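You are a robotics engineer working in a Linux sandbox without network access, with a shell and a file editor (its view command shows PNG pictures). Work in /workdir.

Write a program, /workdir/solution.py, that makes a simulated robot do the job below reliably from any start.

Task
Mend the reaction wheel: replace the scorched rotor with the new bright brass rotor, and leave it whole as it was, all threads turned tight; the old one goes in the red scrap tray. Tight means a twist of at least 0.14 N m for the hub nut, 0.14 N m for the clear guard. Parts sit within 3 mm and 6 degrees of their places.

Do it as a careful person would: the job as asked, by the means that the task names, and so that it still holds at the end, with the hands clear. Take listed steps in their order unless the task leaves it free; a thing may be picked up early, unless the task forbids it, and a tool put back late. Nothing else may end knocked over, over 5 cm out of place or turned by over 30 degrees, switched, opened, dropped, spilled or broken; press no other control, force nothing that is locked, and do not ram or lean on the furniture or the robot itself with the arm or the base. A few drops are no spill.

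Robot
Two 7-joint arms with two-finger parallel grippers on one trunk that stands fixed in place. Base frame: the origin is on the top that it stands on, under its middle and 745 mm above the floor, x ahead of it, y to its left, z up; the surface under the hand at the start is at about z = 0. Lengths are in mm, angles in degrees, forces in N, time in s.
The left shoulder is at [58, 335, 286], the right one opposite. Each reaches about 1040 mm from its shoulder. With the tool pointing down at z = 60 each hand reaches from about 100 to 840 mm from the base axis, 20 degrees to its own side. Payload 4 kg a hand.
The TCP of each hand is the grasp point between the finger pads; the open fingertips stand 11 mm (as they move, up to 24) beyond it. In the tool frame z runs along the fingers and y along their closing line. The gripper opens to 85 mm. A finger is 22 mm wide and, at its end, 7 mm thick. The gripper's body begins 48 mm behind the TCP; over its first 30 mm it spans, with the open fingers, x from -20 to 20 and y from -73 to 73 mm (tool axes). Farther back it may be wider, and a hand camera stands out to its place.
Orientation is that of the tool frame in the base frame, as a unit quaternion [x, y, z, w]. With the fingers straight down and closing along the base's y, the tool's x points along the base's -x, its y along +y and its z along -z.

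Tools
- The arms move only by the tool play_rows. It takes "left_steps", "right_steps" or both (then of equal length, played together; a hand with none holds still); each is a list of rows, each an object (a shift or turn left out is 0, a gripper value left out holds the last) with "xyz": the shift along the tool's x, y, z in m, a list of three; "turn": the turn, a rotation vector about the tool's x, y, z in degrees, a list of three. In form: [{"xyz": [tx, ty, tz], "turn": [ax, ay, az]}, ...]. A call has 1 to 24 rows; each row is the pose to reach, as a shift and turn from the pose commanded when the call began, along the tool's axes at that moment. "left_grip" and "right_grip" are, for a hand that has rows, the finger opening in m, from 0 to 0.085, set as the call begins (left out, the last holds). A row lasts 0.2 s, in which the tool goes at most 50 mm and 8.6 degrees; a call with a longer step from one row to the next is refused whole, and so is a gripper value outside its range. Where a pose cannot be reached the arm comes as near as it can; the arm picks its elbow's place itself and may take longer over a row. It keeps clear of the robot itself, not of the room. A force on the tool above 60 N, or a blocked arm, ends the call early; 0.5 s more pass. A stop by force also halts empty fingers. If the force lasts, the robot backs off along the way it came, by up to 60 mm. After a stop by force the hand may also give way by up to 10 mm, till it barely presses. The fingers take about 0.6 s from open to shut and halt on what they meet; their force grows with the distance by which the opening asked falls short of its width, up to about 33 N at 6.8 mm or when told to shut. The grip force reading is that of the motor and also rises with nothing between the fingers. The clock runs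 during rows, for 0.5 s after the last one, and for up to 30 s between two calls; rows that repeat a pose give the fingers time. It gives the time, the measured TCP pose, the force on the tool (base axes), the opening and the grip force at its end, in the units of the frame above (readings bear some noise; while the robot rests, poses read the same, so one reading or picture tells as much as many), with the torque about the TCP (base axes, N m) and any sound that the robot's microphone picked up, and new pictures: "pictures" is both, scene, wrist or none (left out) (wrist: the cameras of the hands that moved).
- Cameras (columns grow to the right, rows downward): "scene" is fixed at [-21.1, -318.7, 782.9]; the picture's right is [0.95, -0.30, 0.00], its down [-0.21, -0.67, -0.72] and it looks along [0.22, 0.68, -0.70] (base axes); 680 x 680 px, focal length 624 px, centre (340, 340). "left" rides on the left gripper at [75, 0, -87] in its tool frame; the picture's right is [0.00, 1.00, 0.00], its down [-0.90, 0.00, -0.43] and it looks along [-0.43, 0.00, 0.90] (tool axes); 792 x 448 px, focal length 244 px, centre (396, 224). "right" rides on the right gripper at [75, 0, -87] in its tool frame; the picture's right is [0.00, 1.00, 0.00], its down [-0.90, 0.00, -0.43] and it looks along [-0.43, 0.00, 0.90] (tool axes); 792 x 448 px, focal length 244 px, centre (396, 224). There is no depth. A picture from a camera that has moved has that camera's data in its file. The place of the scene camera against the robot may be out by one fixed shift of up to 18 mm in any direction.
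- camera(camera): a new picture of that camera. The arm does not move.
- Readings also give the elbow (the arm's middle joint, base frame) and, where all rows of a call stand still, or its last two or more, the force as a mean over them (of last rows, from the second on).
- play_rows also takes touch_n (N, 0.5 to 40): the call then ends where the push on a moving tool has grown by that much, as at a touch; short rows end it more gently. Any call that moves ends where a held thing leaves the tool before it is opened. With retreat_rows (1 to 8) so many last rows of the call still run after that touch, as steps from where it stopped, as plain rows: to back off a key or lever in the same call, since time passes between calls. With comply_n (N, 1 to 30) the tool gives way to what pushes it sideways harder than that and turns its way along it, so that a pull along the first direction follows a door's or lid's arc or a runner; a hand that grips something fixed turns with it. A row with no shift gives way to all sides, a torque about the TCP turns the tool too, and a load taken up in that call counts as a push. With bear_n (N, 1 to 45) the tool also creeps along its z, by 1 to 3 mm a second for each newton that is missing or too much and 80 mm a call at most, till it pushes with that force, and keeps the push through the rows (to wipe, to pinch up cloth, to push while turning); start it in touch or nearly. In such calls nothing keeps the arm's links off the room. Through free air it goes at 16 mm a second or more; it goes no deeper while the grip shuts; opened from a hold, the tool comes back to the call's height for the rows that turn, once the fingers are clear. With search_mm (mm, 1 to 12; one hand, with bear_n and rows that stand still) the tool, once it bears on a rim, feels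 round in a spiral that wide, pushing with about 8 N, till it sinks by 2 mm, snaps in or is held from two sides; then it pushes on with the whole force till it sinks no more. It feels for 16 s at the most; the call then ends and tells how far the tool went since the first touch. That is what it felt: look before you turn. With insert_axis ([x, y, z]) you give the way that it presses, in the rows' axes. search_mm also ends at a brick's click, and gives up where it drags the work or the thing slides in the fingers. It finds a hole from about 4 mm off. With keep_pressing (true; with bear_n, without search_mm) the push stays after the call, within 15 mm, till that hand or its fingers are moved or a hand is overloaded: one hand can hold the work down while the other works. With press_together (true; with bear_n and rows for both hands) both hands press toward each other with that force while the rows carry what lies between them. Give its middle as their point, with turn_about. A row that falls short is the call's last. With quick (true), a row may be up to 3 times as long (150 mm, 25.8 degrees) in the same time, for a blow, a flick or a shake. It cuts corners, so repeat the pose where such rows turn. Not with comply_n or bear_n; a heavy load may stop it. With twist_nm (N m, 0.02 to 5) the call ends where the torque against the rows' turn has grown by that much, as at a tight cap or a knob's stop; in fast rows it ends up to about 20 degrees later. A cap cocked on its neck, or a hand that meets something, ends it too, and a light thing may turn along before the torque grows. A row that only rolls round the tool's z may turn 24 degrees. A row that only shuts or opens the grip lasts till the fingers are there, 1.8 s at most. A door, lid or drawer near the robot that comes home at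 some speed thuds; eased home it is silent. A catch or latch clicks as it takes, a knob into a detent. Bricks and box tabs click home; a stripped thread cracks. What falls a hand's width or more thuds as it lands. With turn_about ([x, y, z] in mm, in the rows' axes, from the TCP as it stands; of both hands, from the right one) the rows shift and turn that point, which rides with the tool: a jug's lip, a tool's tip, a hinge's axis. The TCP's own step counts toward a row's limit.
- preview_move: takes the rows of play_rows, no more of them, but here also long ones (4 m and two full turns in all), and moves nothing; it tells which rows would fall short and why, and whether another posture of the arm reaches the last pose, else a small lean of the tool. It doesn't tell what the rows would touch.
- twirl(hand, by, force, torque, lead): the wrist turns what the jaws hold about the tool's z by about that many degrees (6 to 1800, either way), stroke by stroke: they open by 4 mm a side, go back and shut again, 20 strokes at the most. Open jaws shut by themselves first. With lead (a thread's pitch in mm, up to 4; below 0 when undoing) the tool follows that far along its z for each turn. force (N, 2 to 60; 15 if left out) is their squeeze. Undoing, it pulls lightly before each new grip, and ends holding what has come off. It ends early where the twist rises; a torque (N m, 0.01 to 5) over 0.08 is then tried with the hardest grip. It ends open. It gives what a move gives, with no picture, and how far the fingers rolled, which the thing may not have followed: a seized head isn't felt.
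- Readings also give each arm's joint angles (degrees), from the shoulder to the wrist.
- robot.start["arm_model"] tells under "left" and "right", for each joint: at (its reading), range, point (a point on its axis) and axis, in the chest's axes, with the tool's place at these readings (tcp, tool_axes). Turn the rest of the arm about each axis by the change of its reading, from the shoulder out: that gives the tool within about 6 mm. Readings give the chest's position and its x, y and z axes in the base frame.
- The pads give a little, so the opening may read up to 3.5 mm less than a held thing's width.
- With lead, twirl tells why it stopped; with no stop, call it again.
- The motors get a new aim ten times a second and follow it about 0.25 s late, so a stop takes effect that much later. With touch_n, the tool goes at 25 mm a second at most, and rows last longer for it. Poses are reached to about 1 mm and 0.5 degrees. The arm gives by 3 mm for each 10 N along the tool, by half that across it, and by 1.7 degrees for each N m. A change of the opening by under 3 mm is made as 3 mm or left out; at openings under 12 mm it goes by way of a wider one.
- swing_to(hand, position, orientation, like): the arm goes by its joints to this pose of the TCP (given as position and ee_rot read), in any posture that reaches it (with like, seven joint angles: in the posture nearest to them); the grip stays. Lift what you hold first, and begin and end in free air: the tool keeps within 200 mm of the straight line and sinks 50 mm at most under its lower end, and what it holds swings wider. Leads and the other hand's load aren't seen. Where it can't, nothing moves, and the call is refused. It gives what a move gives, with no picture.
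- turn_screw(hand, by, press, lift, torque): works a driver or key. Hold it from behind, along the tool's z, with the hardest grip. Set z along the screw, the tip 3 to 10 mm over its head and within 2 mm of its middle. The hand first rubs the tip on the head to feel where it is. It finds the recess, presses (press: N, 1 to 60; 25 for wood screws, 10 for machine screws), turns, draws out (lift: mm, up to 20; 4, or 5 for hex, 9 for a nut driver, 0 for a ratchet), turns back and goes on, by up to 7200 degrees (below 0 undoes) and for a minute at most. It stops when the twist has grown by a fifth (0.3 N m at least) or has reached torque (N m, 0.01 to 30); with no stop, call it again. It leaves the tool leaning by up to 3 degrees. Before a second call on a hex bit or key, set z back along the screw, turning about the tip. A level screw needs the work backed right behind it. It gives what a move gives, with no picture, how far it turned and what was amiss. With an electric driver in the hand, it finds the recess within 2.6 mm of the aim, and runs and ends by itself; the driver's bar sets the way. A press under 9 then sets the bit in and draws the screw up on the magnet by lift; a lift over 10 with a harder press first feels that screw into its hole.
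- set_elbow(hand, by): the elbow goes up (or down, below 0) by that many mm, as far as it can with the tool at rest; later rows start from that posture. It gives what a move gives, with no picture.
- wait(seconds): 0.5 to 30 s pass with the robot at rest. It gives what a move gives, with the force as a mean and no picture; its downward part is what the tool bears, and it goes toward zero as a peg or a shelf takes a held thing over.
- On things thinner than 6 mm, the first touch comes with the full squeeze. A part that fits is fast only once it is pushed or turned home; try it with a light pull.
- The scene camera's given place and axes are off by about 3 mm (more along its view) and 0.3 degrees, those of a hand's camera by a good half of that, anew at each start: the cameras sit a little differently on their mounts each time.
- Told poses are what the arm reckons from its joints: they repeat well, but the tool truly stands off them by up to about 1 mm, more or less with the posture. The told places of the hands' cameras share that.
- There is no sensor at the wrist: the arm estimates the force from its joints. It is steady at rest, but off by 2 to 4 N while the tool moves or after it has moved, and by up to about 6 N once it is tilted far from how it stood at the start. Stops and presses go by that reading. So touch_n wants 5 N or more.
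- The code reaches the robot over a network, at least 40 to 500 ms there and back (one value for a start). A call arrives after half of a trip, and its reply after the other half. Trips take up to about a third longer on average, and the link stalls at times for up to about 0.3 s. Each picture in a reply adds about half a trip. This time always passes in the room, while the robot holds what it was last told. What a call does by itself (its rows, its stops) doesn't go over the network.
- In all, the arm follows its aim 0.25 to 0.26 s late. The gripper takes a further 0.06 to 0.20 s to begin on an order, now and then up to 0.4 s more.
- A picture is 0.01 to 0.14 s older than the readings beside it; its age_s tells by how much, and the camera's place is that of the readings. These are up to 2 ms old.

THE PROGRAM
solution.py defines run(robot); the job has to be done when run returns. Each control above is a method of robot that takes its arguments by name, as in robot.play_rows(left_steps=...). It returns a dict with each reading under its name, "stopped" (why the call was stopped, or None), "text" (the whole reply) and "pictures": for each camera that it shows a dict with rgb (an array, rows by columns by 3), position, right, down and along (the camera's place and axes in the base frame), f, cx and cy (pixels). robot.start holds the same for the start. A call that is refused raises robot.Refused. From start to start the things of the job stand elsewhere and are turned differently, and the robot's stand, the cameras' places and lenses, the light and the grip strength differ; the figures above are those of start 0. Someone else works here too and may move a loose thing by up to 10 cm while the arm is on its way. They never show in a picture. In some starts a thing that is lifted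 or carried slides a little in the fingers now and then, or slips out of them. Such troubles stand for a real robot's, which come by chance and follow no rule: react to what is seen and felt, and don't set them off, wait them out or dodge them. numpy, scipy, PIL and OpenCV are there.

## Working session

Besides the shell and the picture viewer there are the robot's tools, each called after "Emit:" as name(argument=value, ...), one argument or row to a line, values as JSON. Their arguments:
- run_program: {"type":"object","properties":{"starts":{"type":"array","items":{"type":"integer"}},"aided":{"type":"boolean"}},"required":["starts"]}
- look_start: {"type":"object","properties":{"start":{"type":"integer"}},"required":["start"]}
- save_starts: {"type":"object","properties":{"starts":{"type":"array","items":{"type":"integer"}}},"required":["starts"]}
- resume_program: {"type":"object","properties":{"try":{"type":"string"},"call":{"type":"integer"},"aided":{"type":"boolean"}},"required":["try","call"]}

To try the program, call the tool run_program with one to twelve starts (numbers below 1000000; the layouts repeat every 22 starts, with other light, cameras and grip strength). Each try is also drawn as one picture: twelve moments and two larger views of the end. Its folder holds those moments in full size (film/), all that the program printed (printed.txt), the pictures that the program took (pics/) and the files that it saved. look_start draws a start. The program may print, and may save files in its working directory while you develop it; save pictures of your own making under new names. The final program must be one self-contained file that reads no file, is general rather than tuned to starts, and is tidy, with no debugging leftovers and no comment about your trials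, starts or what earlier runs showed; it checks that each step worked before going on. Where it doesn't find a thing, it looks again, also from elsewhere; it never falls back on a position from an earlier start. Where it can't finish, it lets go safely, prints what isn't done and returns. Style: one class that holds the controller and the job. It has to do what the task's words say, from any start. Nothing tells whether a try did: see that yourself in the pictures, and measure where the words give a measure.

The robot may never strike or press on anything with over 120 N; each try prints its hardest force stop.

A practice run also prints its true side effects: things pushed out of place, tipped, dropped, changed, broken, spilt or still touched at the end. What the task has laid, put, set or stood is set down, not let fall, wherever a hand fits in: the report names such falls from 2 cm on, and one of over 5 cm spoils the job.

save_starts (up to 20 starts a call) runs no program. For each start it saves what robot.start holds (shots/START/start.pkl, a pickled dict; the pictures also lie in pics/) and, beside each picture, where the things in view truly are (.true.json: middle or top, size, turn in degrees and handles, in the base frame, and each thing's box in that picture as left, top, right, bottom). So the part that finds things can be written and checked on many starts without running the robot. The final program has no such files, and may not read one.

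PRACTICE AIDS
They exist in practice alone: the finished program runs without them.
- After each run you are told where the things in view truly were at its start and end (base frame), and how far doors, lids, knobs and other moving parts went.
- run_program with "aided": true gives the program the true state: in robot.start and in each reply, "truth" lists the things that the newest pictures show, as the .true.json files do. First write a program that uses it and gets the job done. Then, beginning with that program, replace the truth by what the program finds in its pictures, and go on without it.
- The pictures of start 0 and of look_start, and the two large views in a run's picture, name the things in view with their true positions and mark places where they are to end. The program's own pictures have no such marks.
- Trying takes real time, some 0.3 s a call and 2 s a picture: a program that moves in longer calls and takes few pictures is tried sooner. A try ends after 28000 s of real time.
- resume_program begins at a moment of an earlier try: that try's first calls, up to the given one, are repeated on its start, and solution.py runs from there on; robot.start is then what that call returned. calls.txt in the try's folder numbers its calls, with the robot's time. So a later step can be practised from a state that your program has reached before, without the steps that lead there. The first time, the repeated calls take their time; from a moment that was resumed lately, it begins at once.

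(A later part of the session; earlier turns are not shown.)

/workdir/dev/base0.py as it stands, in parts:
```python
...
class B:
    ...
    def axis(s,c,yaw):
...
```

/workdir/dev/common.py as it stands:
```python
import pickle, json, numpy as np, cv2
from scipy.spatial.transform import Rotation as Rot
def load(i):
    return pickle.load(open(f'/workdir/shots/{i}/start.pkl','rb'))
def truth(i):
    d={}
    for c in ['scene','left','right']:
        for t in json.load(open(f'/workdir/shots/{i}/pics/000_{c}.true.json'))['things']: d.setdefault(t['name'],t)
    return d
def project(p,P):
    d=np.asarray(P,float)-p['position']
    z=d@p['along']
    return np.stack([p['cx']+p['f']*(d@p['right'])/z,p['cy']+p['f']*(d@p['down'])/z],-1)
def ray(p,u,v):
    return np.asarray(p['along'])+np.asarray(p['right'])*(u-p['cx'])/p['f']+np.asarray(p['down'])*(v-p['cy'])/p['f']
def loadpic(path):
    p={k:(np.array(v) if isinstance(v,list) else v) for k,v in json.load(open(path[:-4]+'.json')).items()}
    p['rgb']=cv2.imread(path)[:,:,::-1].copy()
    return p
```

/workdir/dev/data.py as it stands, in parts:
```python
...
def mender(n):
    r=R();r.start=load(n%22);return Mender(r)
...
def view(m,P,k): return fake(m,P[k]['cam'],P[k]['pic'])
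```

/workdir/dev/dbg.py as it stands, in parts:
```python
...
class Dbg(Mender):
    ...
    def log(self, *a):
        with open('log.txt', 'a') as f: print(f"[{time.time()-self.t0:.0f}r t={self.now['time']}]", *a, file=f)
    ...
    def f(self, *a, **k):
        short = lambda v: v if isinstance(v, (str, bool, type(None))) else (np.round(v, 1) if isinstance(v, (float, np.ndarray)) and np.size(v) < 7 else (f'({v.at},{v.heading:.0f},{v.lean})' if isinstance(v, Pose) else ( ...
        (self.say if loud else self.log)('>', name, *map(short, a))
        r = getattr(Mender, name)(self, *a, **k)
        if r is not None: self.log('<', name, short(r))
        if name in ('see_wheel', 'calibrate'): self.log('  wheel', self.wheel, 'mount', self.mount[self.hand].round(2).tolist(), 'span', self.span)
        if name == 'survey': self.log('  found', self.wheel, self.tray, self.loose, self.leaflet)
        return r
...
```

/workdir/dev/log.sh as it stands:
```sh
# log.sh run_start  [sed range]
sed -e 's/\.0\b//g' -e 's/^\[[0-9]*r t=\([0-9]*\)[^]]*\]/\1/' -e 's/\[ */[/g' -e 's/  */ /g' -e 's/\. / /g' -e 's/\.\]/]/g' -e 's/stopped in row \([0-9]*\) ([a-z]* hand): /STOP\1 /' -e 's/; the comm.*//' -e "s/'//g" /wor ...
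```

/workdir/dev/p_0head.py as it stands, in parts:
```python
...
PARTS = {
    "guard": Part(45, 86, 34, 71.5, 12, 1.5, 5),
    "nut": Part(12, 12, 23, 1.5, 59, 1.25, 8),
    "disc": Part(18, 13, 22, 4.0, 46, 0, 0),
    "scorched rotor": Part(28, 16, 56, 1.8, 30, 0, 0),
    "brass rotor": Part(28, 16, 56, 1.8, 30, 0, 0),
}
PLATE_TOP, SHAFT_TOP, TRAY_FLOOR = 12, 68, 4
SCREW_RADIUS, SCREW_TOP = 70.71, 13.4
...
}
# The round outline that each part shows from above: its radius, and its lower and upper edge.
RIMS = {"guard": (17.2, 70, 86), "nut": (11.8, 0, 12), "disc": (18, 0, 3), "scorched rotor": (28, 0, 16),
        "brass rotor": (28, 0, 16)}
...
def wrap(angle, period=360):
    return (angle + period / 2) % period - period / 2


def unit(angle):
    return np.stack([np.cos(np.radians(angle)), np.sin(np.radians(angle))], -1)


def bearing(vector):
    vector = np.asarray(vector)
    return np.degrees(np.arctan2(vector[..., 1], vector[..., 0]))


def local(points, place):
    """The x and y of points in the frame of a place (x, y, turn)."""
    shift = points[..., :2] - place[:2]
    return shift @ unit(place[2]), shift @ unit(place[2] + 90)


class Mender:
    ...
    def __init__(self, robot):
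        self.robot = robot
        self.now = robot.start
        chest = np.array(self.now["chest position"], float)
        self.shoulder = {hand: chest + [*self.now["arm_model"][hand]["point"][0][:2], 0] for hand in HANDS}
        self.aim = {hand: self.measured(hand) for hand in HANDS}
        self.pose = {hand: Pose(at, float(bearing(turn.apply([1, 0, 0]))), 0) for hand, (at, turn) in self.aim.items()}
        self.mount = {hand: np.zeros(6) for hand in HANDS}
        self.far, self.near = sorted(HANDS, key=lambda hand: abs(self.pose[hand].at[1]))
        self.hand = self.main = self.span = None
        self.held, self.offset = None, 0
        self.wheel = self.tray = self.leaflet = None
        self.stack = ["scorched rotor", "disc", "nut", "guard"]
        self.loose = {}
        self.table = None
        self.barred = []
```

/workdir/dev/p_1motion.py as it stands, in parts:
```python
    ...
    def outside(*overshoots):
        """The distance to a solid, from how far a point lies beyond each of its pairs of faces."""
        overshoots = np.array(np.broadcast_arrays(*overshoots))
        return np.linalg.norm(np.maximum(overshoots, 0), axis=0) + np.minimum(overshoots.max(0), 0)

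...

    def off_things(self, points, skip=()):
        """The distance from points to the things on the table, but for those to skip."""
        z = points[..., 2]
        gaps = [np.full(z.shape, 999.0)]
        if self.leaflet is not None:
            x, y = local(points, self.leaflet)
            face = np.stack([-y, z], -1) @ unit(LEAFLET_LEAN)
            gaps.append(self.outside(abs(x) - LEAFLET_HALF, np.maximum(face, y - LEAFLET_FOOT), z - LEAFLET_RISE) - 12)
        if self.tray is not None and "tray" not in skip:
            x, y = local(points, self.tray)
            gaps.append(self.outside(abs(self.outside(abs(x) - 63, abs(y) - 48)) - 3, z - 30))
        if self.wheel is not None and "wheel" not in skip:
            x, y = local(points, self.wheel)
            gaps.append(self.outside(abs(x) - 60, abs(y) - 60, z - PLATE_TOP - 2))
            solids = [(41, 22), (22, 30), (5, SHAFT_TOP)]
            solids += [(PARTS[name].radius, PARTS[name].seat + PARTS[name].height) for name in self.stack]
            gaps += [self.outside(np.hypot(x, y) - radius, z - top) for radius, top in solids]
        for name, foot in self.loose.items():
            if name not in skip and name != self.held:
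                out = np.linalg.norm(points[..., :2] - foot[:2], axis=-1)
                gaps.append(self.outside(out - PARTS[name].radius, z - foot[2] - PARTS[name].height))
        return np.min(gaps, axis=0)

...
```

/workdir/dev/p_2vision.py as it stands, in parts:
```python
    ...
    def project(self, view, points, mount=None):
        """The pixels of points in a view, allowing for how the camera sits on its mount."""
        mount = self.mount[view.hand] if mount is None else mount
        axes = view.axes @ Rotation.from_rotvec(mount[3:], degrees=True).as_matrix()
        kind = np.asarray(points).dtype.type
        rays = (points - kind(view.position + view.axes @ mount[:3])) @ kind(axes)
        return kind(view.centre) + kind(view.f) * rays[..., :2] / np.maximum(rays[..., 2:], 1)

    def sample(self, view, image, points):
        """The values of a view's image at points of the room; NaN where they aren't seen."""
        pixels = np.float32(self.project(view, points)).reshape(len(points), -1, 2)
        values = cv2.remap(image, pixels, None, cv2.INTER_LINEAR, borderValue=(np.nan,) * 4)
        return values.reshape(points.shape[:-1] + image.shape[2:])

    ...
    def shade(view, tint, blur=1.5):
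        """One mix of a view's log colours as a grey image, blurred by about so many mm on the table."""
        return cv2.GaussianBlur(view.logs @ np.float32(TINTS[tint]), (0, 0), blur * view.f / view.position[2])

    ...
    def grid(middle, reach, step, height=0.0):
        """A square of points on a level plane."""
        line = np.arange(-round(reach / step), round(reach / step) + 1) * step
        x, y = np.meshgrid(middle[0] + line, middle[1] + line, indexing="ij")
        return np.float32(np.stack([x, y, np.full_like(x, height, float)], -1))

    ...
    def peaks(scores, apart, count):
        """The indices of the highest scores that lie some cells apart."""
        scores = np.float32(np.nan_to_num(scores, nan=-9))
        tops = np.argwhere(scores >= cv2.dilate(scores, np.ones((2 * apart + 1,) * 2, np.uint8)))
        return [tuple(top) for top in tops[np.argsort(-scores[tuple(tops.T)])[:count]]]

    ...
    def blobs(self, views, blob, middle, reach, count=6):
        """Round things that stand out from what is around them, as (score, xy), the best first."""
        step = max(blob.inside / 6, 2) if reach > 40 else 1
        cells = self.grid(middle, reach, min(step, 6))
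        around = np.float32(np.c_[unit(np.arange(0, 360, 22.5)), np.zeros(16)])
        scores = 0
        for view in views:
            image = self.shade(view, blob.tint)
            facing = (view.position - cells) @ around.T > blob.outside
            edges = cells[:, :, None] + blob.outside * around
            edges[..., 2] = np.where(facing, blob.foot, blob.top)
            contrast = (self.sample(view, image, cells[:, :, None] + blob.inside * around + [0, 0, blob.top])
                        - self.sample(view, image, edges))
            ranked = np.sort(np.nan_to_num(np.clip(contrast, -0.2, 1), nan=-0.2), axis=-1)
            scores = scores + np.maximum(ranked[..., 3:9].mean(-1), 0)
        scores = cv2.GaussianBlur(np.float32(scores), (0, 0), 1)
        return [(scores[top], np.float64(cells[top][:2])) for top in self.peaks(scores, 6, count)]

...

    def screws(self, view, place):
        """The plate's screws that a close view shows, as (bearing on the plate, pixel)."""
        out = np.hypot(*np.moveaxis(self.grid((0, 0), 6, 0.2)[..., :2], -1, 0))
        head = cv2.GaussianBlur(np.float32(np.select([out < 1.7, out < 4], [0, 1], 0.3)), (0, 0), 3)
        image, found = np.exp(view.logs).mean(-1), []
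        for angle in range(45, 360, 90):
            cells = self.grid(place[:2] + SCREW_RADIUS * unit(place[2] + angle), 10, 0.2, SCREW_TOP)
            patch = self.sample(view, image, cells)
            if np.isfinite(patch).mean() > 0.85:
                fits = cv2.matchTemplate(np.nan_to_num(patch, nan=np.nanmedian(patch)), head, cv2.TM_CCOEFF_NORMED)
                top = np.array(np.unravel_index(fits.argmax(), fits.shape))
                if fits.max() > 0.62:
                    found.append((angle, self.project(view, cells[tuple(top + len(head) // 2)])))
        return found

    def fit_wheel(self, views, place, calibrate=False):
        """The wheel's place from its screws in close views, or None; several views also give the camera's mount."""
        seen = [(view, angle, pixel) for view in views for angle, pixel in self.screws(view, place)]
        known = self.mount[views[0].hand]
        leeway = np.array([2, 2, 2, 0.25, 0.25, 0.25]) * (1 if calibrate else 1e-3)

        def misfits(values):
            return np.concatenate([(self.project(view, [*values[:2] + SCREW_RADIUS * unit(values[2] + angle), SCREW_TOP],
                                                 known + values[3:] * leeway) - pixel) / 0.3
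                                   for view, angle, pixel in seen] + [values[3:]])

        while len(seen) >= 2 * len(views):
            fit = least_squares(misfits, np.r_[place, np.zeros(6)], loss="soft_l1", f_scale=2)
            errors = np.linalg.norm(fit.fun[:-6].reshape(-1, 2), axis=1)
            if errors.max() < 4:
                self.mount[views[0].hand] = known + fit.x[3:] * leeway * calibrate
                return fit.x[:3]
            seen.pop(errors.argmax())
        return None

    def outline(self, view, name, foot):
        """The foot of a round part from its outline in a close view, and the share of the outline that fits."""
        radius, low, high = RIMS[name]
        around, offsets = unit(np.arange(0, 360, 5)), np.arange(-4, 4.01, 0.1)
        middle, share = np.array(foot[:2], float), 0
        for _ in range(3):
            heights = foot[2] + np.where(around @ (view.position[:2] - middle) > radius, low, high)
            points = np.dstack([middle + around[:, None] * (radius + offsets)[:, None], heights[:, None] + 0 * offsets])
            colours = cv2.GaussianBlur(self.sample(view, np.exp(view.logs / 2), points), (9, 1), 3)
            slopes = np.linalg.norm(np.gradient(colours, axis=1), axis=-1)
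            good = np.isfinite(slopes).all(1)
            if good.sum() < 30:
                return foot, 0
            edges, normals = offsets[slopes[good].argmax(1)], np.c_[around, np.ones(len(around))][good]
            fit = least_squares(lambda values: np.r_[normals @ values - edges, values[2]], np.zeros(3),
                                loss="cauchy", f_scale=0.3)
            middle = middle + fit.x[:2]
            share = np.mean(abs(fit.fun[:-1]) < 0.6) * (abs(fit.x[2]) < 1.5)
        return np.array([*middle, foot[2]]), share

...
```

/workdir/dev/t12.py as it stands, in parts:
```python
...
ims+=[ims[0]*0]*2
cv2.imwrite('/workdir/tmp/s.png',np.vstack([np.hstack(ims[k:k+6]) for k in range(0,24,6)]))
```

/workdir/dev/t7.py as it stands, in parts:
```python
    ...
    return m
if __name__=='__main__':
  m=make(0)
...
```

```bash
cd /workdir; cat > dev/f.sh <<'E'
# f.sh run from to
sh /workdir/dev/log.sh $1 400 | grep -v -E "^ " | sed -e 's/ el=\[[^]]*\]//' -e 's/ mount.*//' -e 's/the force on the tool changed.*/touch/' -e 's/np.float64//g' -e 's/{opening: \([0-9]*\)}/o\1/' -e 's/ play / /' | awk -v a=$2 -v b=$3 '$1>=a && $1<=b' | grep -v -E "> (roll|lower|see_wheel|vacant|outline)|< (see_wheel True|hover True|vacant)" | cut -c1-${4:-130}
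E
sh dev/f.sh 016_start0 549 578; echo; sh dev/f.sh 016_start0 727 775
```

```text
550 7 r p=[187.5 284.6 113.1] h=90 F=[0.6 1.5 -1.5] Tz=-0.12 w=22.3 
550 snap 30 wheel [188, 360, 34] y-97 | brass rotor [188, 360, 38] y43 | disc [188, 360, 52] y-97 | nut [188, 285, 93] y21 | guard
550 wheel [187.8 358.9 82.5]
553 6 r p=[187 359.1 113.1] h=90 F=[1.6 -1.1 0.1] Tz=-0.18 w=22.3 
554 2 r p=[188.2 358.5 105.2] h=90 F=[-0.3 0 -0.6] Tz=-0.08 w=22.3 
555 1 r p=[188.2 358.7 105.1] h=90 F=[1.4 0.1 -2.5] Tz=-0.01 w=22.3 
557 8 {touch_n: 6} r p=[187.7 359.4 92.2] h=90 F=[1.1 1 -1.6] Tz=-0.11 w=22.1 STOP8 touch
557 < lower 4.8
558 1 r p=[187.5 359.3 92.2] h=90 F=[1.1 0.9 -0.4] Tz=-0.12 w=22.1 
561 15 r p=[187.3 359.8 91.7] h=-30 F=[-1.1 3.4 0.4] Tz=-0.04 w=22.1 
561 < roll (None, (-120))
561 > comes_along
562 2 r p=[187.9 358.9 91.4] h=-30 F=[0 0.8 -3.8] Tz=-0.12 w=22.1 
563 2 r p=[187.9 358.9 91.3] h=-30 F=[0.3 -0.3 -0.6] Tz=-0.11 w=22.1 
563 < comes_along False
565 2 o37 r p=[187.8 358.8 90.7] h=-30 F=[0 1.3 -1.2] Tz=-0.13 w=37.2 
568 11 r p=[188.4 358.6 91.7] h=90 F=[-0.9 1.3 -1.3] Tz=-0.21 w=37.2 
568 snap 31 wheel [189, 358, 34] y-98 | brass rotor [189, 358, 38] y42 | disc [189, 358, 52] y-97 | nut [189, 358, 72] y-98 | guar
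568 wheel [188.5 357.6 82.4]
569 1 r p=[189 357.4 91.7] h=90 F=[-0.9 0.5 -1.6] Tz=-0.1 w=37.2 
570 2 o0 r p=[188.2 357.3 91.9] h=90 F=[-0.9 0.7 -1.1] Tz=-0.09 w=23.5 
574 15 {twist_nm: 0.35} r p=[188.5 358 91.2] h=-30 F=[-0.5 0.7 -2.4] Tz=-0.11 w=23.5 
574 < roll (None, (-120))
575 2 o37 r p=[188.5 358 91.2] h=-30 F=[-0.1 0.8 -2.3] Tz=-0.06 w=36.5 
578 11 r p=[188.9 357.2 91.3] h=90 F=[-0.5 -0.3 -2 ] Tz=-0.05 w=36.7 

728 11 r p=[190 353.7 85.7] h=90 F=[0.3 0.7 -1.5] Tz=-0.2 w=37.2 
728 snap 36 wheel [191, 353, 34] y-99 | brass rotor [191, 354, 38] y41 | disc [191, 353, 52] y-99 | nut [191, 353, 66] y-98 | guar
728 wheel [190.2 352.6 80.7]
729 1 r p=[190.4 352.5 85.6] h=90 F=[0.3 0.6 -0.9] Tz=-0.18 w=37.2 
731 2 o0 r p=[190.2 352.6 85.9] h=90 F=[0.5 0 -0.2] Tz=-0.15 w=23.5 
735 15 {twist_nm: 0.35} r p=[190.1 353.1 85.5] h=-30 F=[-0.5 3.8 -0.9] Tz=0.01 w=23.5 
735 < roll (None, (-120))
736 2 o37 r p=[190.2 352.8 85.3] h=-30 F=[-0.1 -0.3 -1.8] Tz=-0.05 w=36.5 
739 11 r p=[189.7 352.8 85.1] h=90 F=[0.3 0.4 -2.7] Tz=-0.06 w=36.7 
740 1 r p=[190.9 352.3 85.3] h=90 F=[0.6 0.5 -2.4] Tz=-0.11 w=36.7 
740 1 r p=[190.5 352.5 85.4] h=90 F=[0.5 0.4 -1.4] Tz=-0.12 w=36.7 
742 2 o0 r p=[190.7 352.7 85.6] h=90 F=[2.1 1.1 -0.6] Tz=-0.21 w=23.5 
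747 15 {twist_nm: 0.35} r p=[189.6 353 85.4] h=-30 F=[-0.3 0.5 -2.3] Tz=-0.03 w=22.3 
747 < roll (None, (-120))
748 2 o37 r p=[190.2 352.9 85.2] h=-30 F=[-1.4 -0.1 -1.9] Tz=-0.08 w=37.7 
751 11 r p=[190.3 353 84.8] h=90 F=[0.5 -0.1 -1.2] Tz=-0.01 w=37.7 
752 1 r p=[190.5 353 84.9] h=90 F=[0.6 -0.1 -1 ] Tz=-0.01 w=37.7 
753 2 o0 r p=[190.6 353 84.9] h=90 F=[0.3 0.2 -1 ] Tz=0.01 w=23.5 
758 27 {twist_nm: 0.35} r p=[189.8 352.8 84.7] h=28 F=[1.2 0.2 -1.6] Tz=0.02 w=22.3 STOP14 the torque grew by the amount asked
758 < roll (STOP14 the torque grew by the amount asked
758 > is_tight nut 0.3
759 2 o37 r p=[189.7 352.7 84.6] h=28 F=[1.5 0.4 -1.8] Tz=0.01 w=37.2 
760 1 r p=[189.8 352.7 84.6] h=30 F=[0.6 0.7 -1.9] Tz=-0.09 w=37.2 
760 1 r p=[189.8 352.7 84.5] h=30 F=[0.5 0.5 -1.9] Tz=-0.1 w=37.2 
762 2 o0 r p=[189.8 352.7 84.6] h=30 F=[0.4 0.7 -1.7] Tz=-0.09 w=22.1 
763 27 {twist_nm: 0.35} r p=[190.2 352.3 84.6] h=28 F=[-0.8 0.1 -1.3] Tz=0.02 w=22.3 STOP5 the torque grew by the amount asked
763 < roll (STOP5 the torque grew by the amount asked
763 < is_tight .
765 2 o37 r p=[190.2 352.3 84.6] h=28 F=[0.1 -0.1 -1.5] Tz=0.05 w=37.2 
766 6 r p=[190 352.2 115.4] h=28 F=[0.1 -1 -3.3] Tz=-0.09 w=37.2 
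766 > fetch guard right
766 > sight_part guard ([319.6 -26.8 94.7],49,0)
766 > hover [319.6 -26.8 0 ] ([319.6 -26.8 94.7],49,0) (60, 100)
770 13 o85 r p=[272.3 -84 155 ] h=49 F=[-0.1 0 -1.3] Tz=-0.17 w=85.2 
770 > see_part guard [319.6 -26.8 0 ] 130
770 snap 37 wheel [190, 352, 34] y-113 | brass rotor [191, 352, 38] y27 | disc [190, 352, 52] y-112 | nut [190, 352, 65] y6 | guar
770 > hover [319.6 -26.8 0 ] ([319.6 -26.8 94.7],49,0) (160, 220)
772 3 o85 r p=[270.7 -83.8 254.7] h=50 F=[-0.1 -0.1 -2.7] Tz=-0.18 w=85.2 
772 > see_part guard [319.6 -26.8 0 ] 130
772 snap 38 wheel [190, 352, 34] y-113 | brass rotor [191, 352, 38] y27 | disc [190, 352, 52] y-112 | nut [190, 352, 65] y6 | guar
772 ## FAILED Traceback (most recent call last):
772 ## end
```

```bash
cd /workdir; cat > dev/vs.py <<'E'
from data import *
def loadv(path):
    d=pickle.load(open(path,'rb'));p=d['pic'];p['rgb']=cv2.imdecode(p['rgb'],1);st=d['st']
    n=int(path.split('start')[-1].split('/')[0]);m=mender(n)
    m.now=st['now'];m.held=st['held'];m.hand=st['hand'];m.mount=st['mount'];m.wheel=st['wheel'];m.loose=st['loose'];m.tray=st['tray']
    T={t['name']:t for t in st['truth'] or []}
    return m,m.view(m.hand,p),p,T
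if __name__=='__main__':
    import sys
    ims=[]
    for a in sys.argv[2:]:
        r,k=a.split(':');m,v,p,T=loadv(f'/workdir/runs/{r}/v{int(k):03d}.pkl')
        im=p['rgb'][:,:,::-1].copy();im[np.isnan(v.logs[...,0])]//=2;cv2.putText(im,a,(5,440),0,.6,(0,255,255),2);ims.append(im)
    c=int(sys.argv[1])
    while len(ims)%c: ims.append(ims[0]*0)
    out=np.vstack([np.hstack(ims[k:k+c]) for k in range(0,len(ims),c)])
    if out.shape[1]>2000: out=cv2.resize(out,None,fx=2000/out.shape[1],fy=2000/out.shape[1],interpolation=cv2.INTER_AREA)
    cv2.imwrite('/workdir/tmp/s.png',out)
E
cd dev; python3 vs.py 2 016_start1:14 016_start0:37 016_start0:38 016_start5:30
```

```text
(no output)
```

View /workdir/tmp/s.png

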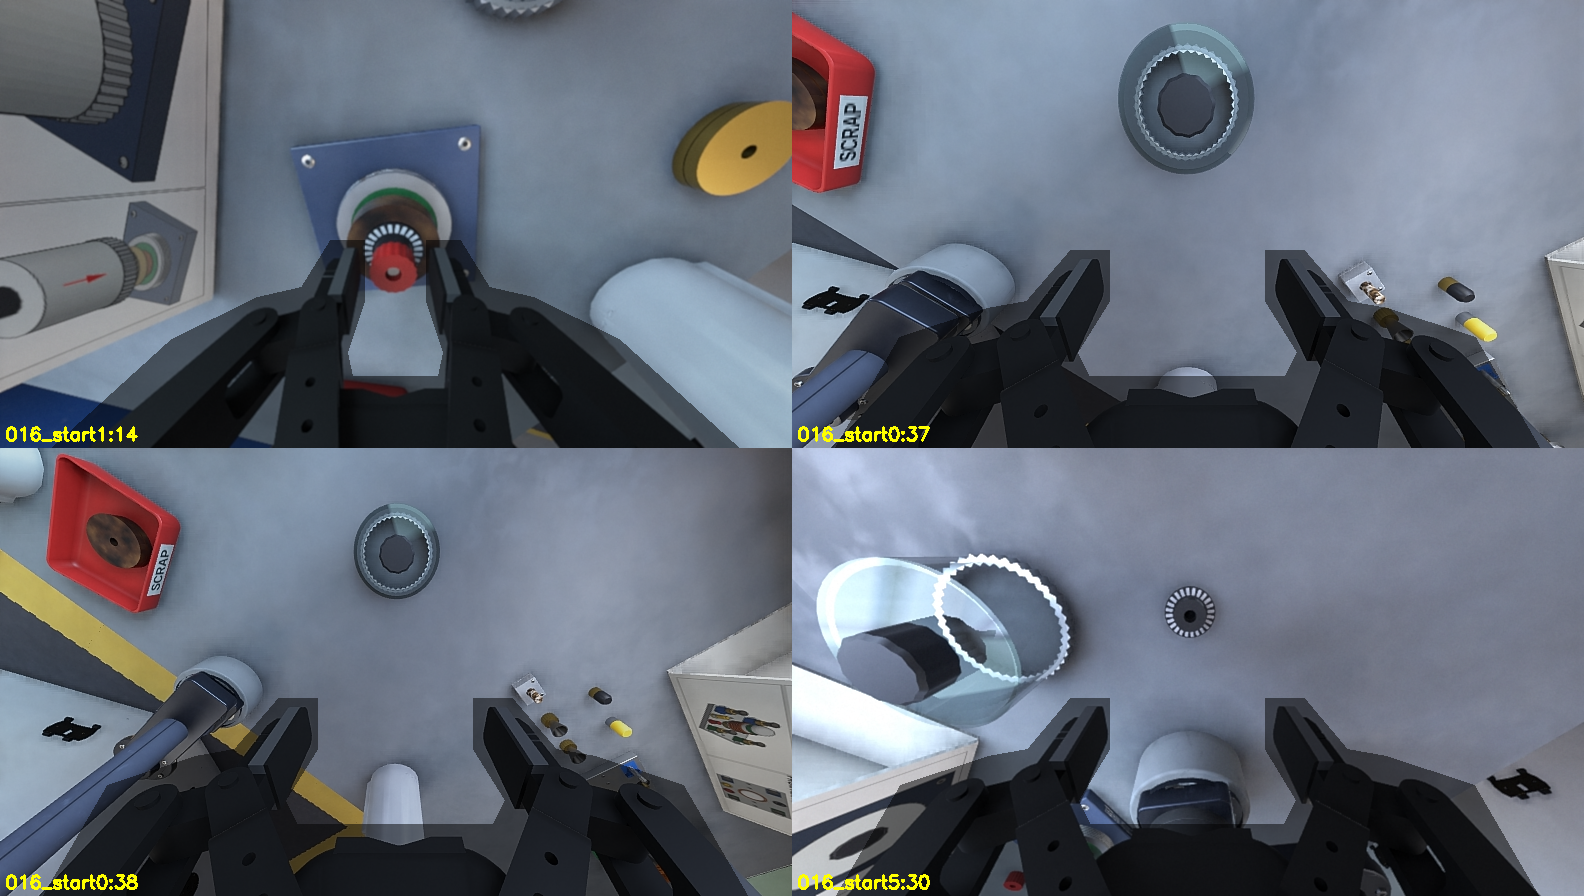

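```bash
cd /workdir/dev; cat > t13.py <<'E'
from vs import *
for f in ['016_start0/v037','016_start0/v038','016_start5/v030']:
    m,v,p,T=loadv(f'/workdir/runs/{f}.pkl');c=np.array(T['clear guard']['centre'][:2]);print(f,c,v.position)
    for rim in ((17.2,70,86),(43,0,62),(44,0,64),(45,0,66),(43,0,70)):
        RIMS['guard']=rim;print(rim,m.outline(v,'guard',np.r_[c,0]))
    ang=np.arange(0,360,3)
    for z in (8,64):
        r=np.arange(36,50,.5);pts=np.dstack([c+unit(ang)[:,None]*r[:,None],np.full((len(ang),len(r)),z)])
        print(z,np.exp(np.nanmean(m.sample(v,v.logs,pts),axis=(0,2))).round().astype(int))
print(m.now['text'])
E
python3 t13.py; cat ../runs/016_start5/calls.txt | tail -3 | cut -c1-300
```

```text
016_start0/v037 [319. -28.] [321.3 -27.4 242.8]
(17.2, 70, 86) (array([318.95, -28.05,   0.  ]), np.float64(0.9027777777777778))
(43, 0, 62) (array([318.91, -28.04,   0.  ]), np.float64(0.0))
(44, 0, 64) (array([318.9 , -28.05,   0.  ]), np.float64(0.8194444444444444))
(45, 0, 66) (array([318.79, -28.13,   0.  ]), np.float64(0.9583333333333334))
(43, 0, 70) (array([318.82, -28.13,   0.  ]), np.float64(0.9027777777777778))
8 [ 83  82  80  79  78  79  86 109 138 159 157 141 137 144 151 150 134 115 108 104 103 102 102 103 103 103 103 103]
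64 [103 103 103 103 103 103 104 104 105 104 102 103 104 106 106 107 114 134 143 142 142 143 143 144 144 145 145 146]
016_start0/v038 [319. -28.] [319.3 -26.9 342.3]
(17.2, 70, 86) (array([318.71, -28.09,   0.  ]), np.float64(0.75))
(43, 0, 62) (array([318.64, -28.17,   0.  ]), np.float64(0.8888888888888888))
(44, 0, 64) (array([318.65, -28.18,   0.  ]), np.float64(0.9027777777777778))
(45, 0, 66) (array([318.65, -28.18,   0.  ]), np.float64(1.0))
(43, 0, 70) (array([318.59, -28.18,   0.  ]), np.float64(0.9027777777777778))
8 [ 79  78  76  74  73  78  91 113 137 148 141 131 128 132 135 130 117 107 102 100 100 100 102 103 100  93  84  79]
64 [128 118 109 102 100 100 101 102 101  93  83  79  79  80  80  85 101 119 124 124 124 125 126 127 128 128 129 130]
016_start5/v030 [ 101. -169.] [ -33.8 -190.1  174.4]
(17.2, 70, 86) (array([  99.24, -169.23,    0.  ]), np.float64(0.6527777777777778))
(43, 0, 62) (array([ 105.02, -165.96,    0.  ]), np.float64(0.375))
(44, 0, 64) (array([ 106.77, -167.83,    0.  ]), np.float64(0.4444444444444444))
(45, 0, 66) (array([ 103.38, -168.71,    0.  ]), np.float64(0.5))
(43, 0, 70) (array([  98.32, -169.53,    0.  ]), np.float64(0.5))
8 [109 112 117 125 134 142 150 158 167 174 179 182 184 184 180 172 162 151 144 139 136 134 132 131 130 128 127 125]
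64 [176 176 177 177 176 176 176 176 180 179 175 173 172 170 162 153 155 161 165 167 168 168 169 171 171 172 172 172]
time: 536.5
left_position: [-20.6, -116.2, 87.8]
left_ee_rot: [-0.642, 0.767, 0.0, 0.0]
left_wrist_force: [-0.2, -0.4, 1.9]
left_wrist_torque: [0.16, -0.14, -0.06]
left_gripper_width: 84.7
left_grip_force: 0.0
left_joint angles: [74.8, 42.2, -39.7, 101.6, 34.5, 49.1, -30.5]
left_elbow: [139.9, 62.0, 600.1]
right_position: [230.0, -249.4, 399.4]
right_ee_rot: [1.0, -0.002, -0.001, 0.001]
right_wrist_force: [-0.1, 1.5, 0.9]
right_wrist_torque: [-0.32, 0.13, -0.11]
right_gripper_width: 70.0
right_grip_force: 0.0
right_joint angles: [26.6, -17.3, 1.0, 103.4, 0.3, 94.0, -25.8]
right_elbow: [-49.1, -390.9, 687.9]
left joints allow a turn about the tool's z of: [150.0, -180.0]
chest position: [-0.1, -0.1, 285.8]
chest axes: [[1.0, 0.0, 0.0], [0.0, 1.0, 0.0], [0.0, 0.0, 1.0]]
321 556.0 s play_rows
322 556.8 s play_rows
323 559.1 s play_rows
```

```bash
cd /workdir; python3 - <<'E'
s=open('dev/p_0head.py').read()
a=s.index('# The round outline that'); b=s.index('HANDS = ')
s=s[:a]+'''# The round outlines that each part shows from above: their radius, and their lower and upper edge.
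RIMS = {"guard": ((17.2, 70, 86), (44.3, 0, 66)), "nut": ((11.8, 0, 12),), "disc": ((18, 0, 3),),
        "scorched rotor": ((28, 0, 16),), "brass rotor": ((28, 0, 16),)}

'''+s[b:]
s=s.replace('''        self.loose = {}
''','''        self.rise = {"nut": 0.0, "guard": 0.0}
        self.tight = set()
        self.loose = {}
''')
s=s.replace('''PLATE_TOP, SHAFT_TOP''','''OLD, NEW = "scorched rotor", "brass rotor"
PLATE_TOP, SHAFT_TOP''')
open('dev/p_0head.py','w').write(s)

s=open('dev/p_1motion.py').read()
s=s.replace('''            solids = [(41, 22), (22, 30), (5, SHAFT_TOP)]
            solids += [(PARTS[name].radius, PARTS[name].seat + PARTS[name].height) for name in self.stack]
            gaps += [self.outside(np.hypot(x, y) - radius, z - top) for radius, top in solids]
''','''            gaps += [self.outside(np.hypot(x, y) - radius, z - top) for radius, top in self.solids()]
''')
s=s.replace('''    def off_things(self''','''    def solids(self):
        """The radius and top of each round thing on the wheel's axis."""
        parts = [(PARTS[name].radius, PARTS[name].seat + self.rise.get(name, 0) + PARTS[name].height) for name in self.stack]
        return [(41, 22), (22, 30), (5, SHAFT_TOP)] + parts

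    def support(self, xy):
        """The height of what a loose part would lie on at this place."""
        x, y = local(xy, self.wheel)
        if max(abs(x), abs(y)) < 60:
            return max([PLATE_TOP] + [top for radius, top in self.solids() if np.hypot(x, y) < radius])
        x, y = local(xy, self.tray)
        return TRAY_FLOOR if abs(x) < 63 and abs(y) < 48 else 0

    def off_things(self''')
open('dev/p_1motion.py','w').write(s)

s=open('dev/p_2vision.py').read()
s=s.replace('''        step = max(blob.inside / 6, 2) if reach > 40 else 1
        cells = self.grid(middle, reach, min(step, 6))
''','''        cells = self.grid(middle, reach, np.clip((blob.outside - blob.inside) / 3, 2 if reach < 200 else 3.5, 6))
''')
a=s.index('    def screws(self'); b=s.index('    def fit_wheel')
s=s[:a]+'''    def screw_fits(self, view, middle, reach, step):
        """A grid on the plate's level, and how much the view looks like a screw's head at each cell."""
        out = np.hypot(*np.moveaxis(self.grid((0, 0), 6, step)[..., :2], -1, 0))
        head = cv2.GaussianBlur(np.float32(np.select([out < 1.7, out < 4], [0, 1], 0.3)), (0, 0), 0.6 / step)
        cells, rim = self.grid(middle, reach + 6, step, SCREW_TOP), len(head) // 2
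        patch = self.sample(view, np.exp(view.logs).mean(-1), cells)
        seen = cv2.blur(np.float32(np.isfinite(patch)), head.shape)[rim:-rim, rim:-rim] > 0.85
        if seen.any():
            patch = np.nan_to_num(patch, nan=np.nanmedian(patch))
            seen = seen * cv2.matchTemplate(patch, head, cv2.TM_CCOEFF_NORMED)
        return cells[rim:-rim, rim:-rim], seen

    def screws(self, view, place):
        """The plate's screws that a close view shows, as (bearing on the plate, pixel)."""
        found = []
        for angle in range(45, 360, 90):
            cells, fits = self.screw_fits(view, place[:2] + SCREW_RADIUS * unit(place[2] + angle), 4, 0.2)
            if fits.max() > 0.62:
                found.append((angle, self.project(view, cells[np.unravel_index(fits.argmax(), fits.shape)])))
        return found

    def spot_wheel(self, view, place):
        """The place of a wheel that has been moved or turned, from any two of its screws in a close view, or None."""
        cells, fits = self.screw_fits(view, place, 190, 0.5)
        dots = np.array([cells[top][:2] for top in self.peaks(fits, 8, 12) if fits[top] > 0.62], float)
        image, found = self.shade(view, "pale"), []
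        for one, other in itertools.permutations(dots, 2):
            for apart, aside, turn in ((100, 50, 0), (2 * SCREW_RADIUS, 0, 45)):
                if abs(np.linalg.norm(other - one) - apart) < 2.5:
                    along = bearing(other - one)
                    middle = (one + other) / 2 + aside * unit(along + 90)
                    plate = np.array([[[*middle + 55 * unit(along + turn + angle) * scale, PLATE_TOP]
                                       for angle in range(0, 360, 90)] for scale in (1, 1.3)])
                    inner, outer = self.sample(view, image, plate)
                    darker = np.nansum(np.clip(outer - inner, -0.3, 0.3))
                    if darker > 0.15:
                        found.append((darker, [*middle, place[2] + wrap(along + turn - place[2], 90)]))
        return np.array(max(found)[1]) if found else None

'''+s[b:]
s=s.replace('''    def outline(self, view, name, foot):
        """The foot of a round part from its outline in a close view, and the share of the outline that fits."""
        radius, low, high = RIMS[name]
''','''    def outline(self, view, rim, foot):
        """The foot of a round part from its outline in a close view, and the share of the outline that fits."""
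        radius, low, high = rim
''').replace('(9, 1), 3)','(9, 3), 3, sigmaY=3)')
open('dev/p_2vision.py','w').write(s)
E
cd dev; cat > t14.py <<'E'
from vs import *
import sys
np.set_printoptions(precision=1)
for d in sorted(glob.glob('/workdir/runs/016_start*')):
  for f in sorted(glob.glob(d+'/v*.pkl'))[4:]:
    m,v,p,T=loadv(f)
    if 'wheel motor base' not in T: continue
    w=T['wheel motor base'];w=np.array([*w['centre'][:2],w['yaw']])
    if np.linalg.norm(v.position[:2]-w[:2])>130: continue
    r=m.spot_wheel(v,w+[40,-50,20]);q=None if r is None else m.fit_wheel([v],r)
    print(f[-14:-4],len(m.screws(v,w)),None if q is None else np.r_[(q-w)[:2],wrap(q[2]-w[2],90)],end=' | ')
  print()
E
python3 t14.py
```

```text
tart0/v005 3 [ 1.6  0.1 -0.2] | tart0/v006 3 [ 0.4  1.8 -0. ] | tart0/v007 4 [ 1.1 -1.7 -0.1] | tart0/v008 4 [-0.4 -0.1 -0.1] | tart0/v009 2 [-0.5 -0.2 -0.1] | tart0/v010 2 [ 0.2 -0.7  0. ] | tart0/v011 2 [-0.  -0.5  0.3] | tart0/v013 4 [-0.3 -0.2  0.3] | tart0/v014 3 [ 98.4 -15.8   0.3] | tart0/v015 3 [ 98.8 -14.9   0.5] | tart0/v016 3 [ 99.  -14.6  -0.4] | tart0/v017 3 [ 98.5 -15.1  -0.4] | tart0/v018 3 [ 99.4 -15.   -0.2] | tart0/v019 3 [ 99.6 -13.5   0.5] | tart0/v021 4 [ 98.5 -13.9  -0.5] | tart0/v023 4 [ 98.8 -14.2  -0.5] | tart0/v026 3 [ 98.5 -13.9  -0.5] | tart0/v028 3 [ 99.  -13.8  -0.4] | tart0/v030 3 [-0.1 -1.  -0.5] | tart0/v031 2 [-0.5 -0.4  0.3] | tart0/v032 2 [-0.1 -0.4 -0.2] | tart0/v033 2 [ 0.4 -0.4 -0.6] | tart0/v034 2 [-0.2 -1.3  0.1] | tart0/v035 2 [ 0.2 -0.4 -0.2] | tart0/v036 2 [-0.8 -0.2 -0.3] | 
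tart1/v005 4 [ 1.9  1.3 -0. ] | tart1/v006 3 [0.6 0.9 0. ] | tart1/v007 3 [ 2.5 -0.2 -0.1] | tart1/v008 3 [ 1.1  0.  -0. ] | tart1/v009 2 [ 1.3  0.  -0.3] | tart1/v010 2 [ 0.4 -0.1 -0.3] | tart1/v011 2 [ 1.3 -0.1  0. ] | tart1/v013 2 [ 0.7 -0.1  0. ] | tart1/v014 2 [ 0.5  0.2 -0.4] | tart1/v015 2 [ 1.1 -0.3 -0.1] | tart1/v016 2 [ 1.3 -0.2 -0.1] | tart1/v017 2 [ 0.9 -0.1  0. ] | tart1/v018 2 [ 0.8 -0.6 -0.2] | tart1/v020 3 [ 0.7 -0.6 -0.1] | tart1/v022 3 [ 0.9 -0.6 -0.1] | 
art16/v005 2 [-0.  -0.7  0.4] | art16/v006 2 None | art16/v007 4 [ 0.1 -0.9  0.2] | art16/v008 4 [ 0.4 -0.9  0.3] | art16/v009 2 [ 0.4 -1.   0.4] | art16/v010 2 [ 0.4 -1.1  0.5] | art16/v011 2 [ 0.5 -0.5 -0.3] | 
tart5/v005 3 [-1.3 -2.5 -0.3] | tart5/v006 3 [ 1.3 -2.5 -0.3] | tart5/v007 4 [-1.5  0.1 -0.4] | tart5/v008 4 [ 0.3 -0.7 -0.4] | tart5/v009 2 [-93.7 -34.8  -0.3] | tart5/v010 2 [ 0.6 -0.3 -0.2] | tart5/v011 2 [-94.1 -33.9   0.5] | tart5/v013 3 [-0.1 -0.6  0.5] | tart5/v014 2 [ 0.1 -0.6  0.5] | tart5/v015 2 [ 0.3 -0.1  0.4] | tart5/v016 2 [ 0.8 -0.1 -0.3] | tart5/v017 2 [-0.  -0.6 -0.4] | tart5/v018 2 [ 0.8 -1.1  0.4] | tart5/v020 2 [ 0.6 -0.2  0.4] | tart5/v022 2 [ 0.5 -0.3  0.5] | tart5/v029 2 [ 0.7 -0.   0.5] | tart5/v031 2 [ 0.4 -0.5  0.5] | 
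```

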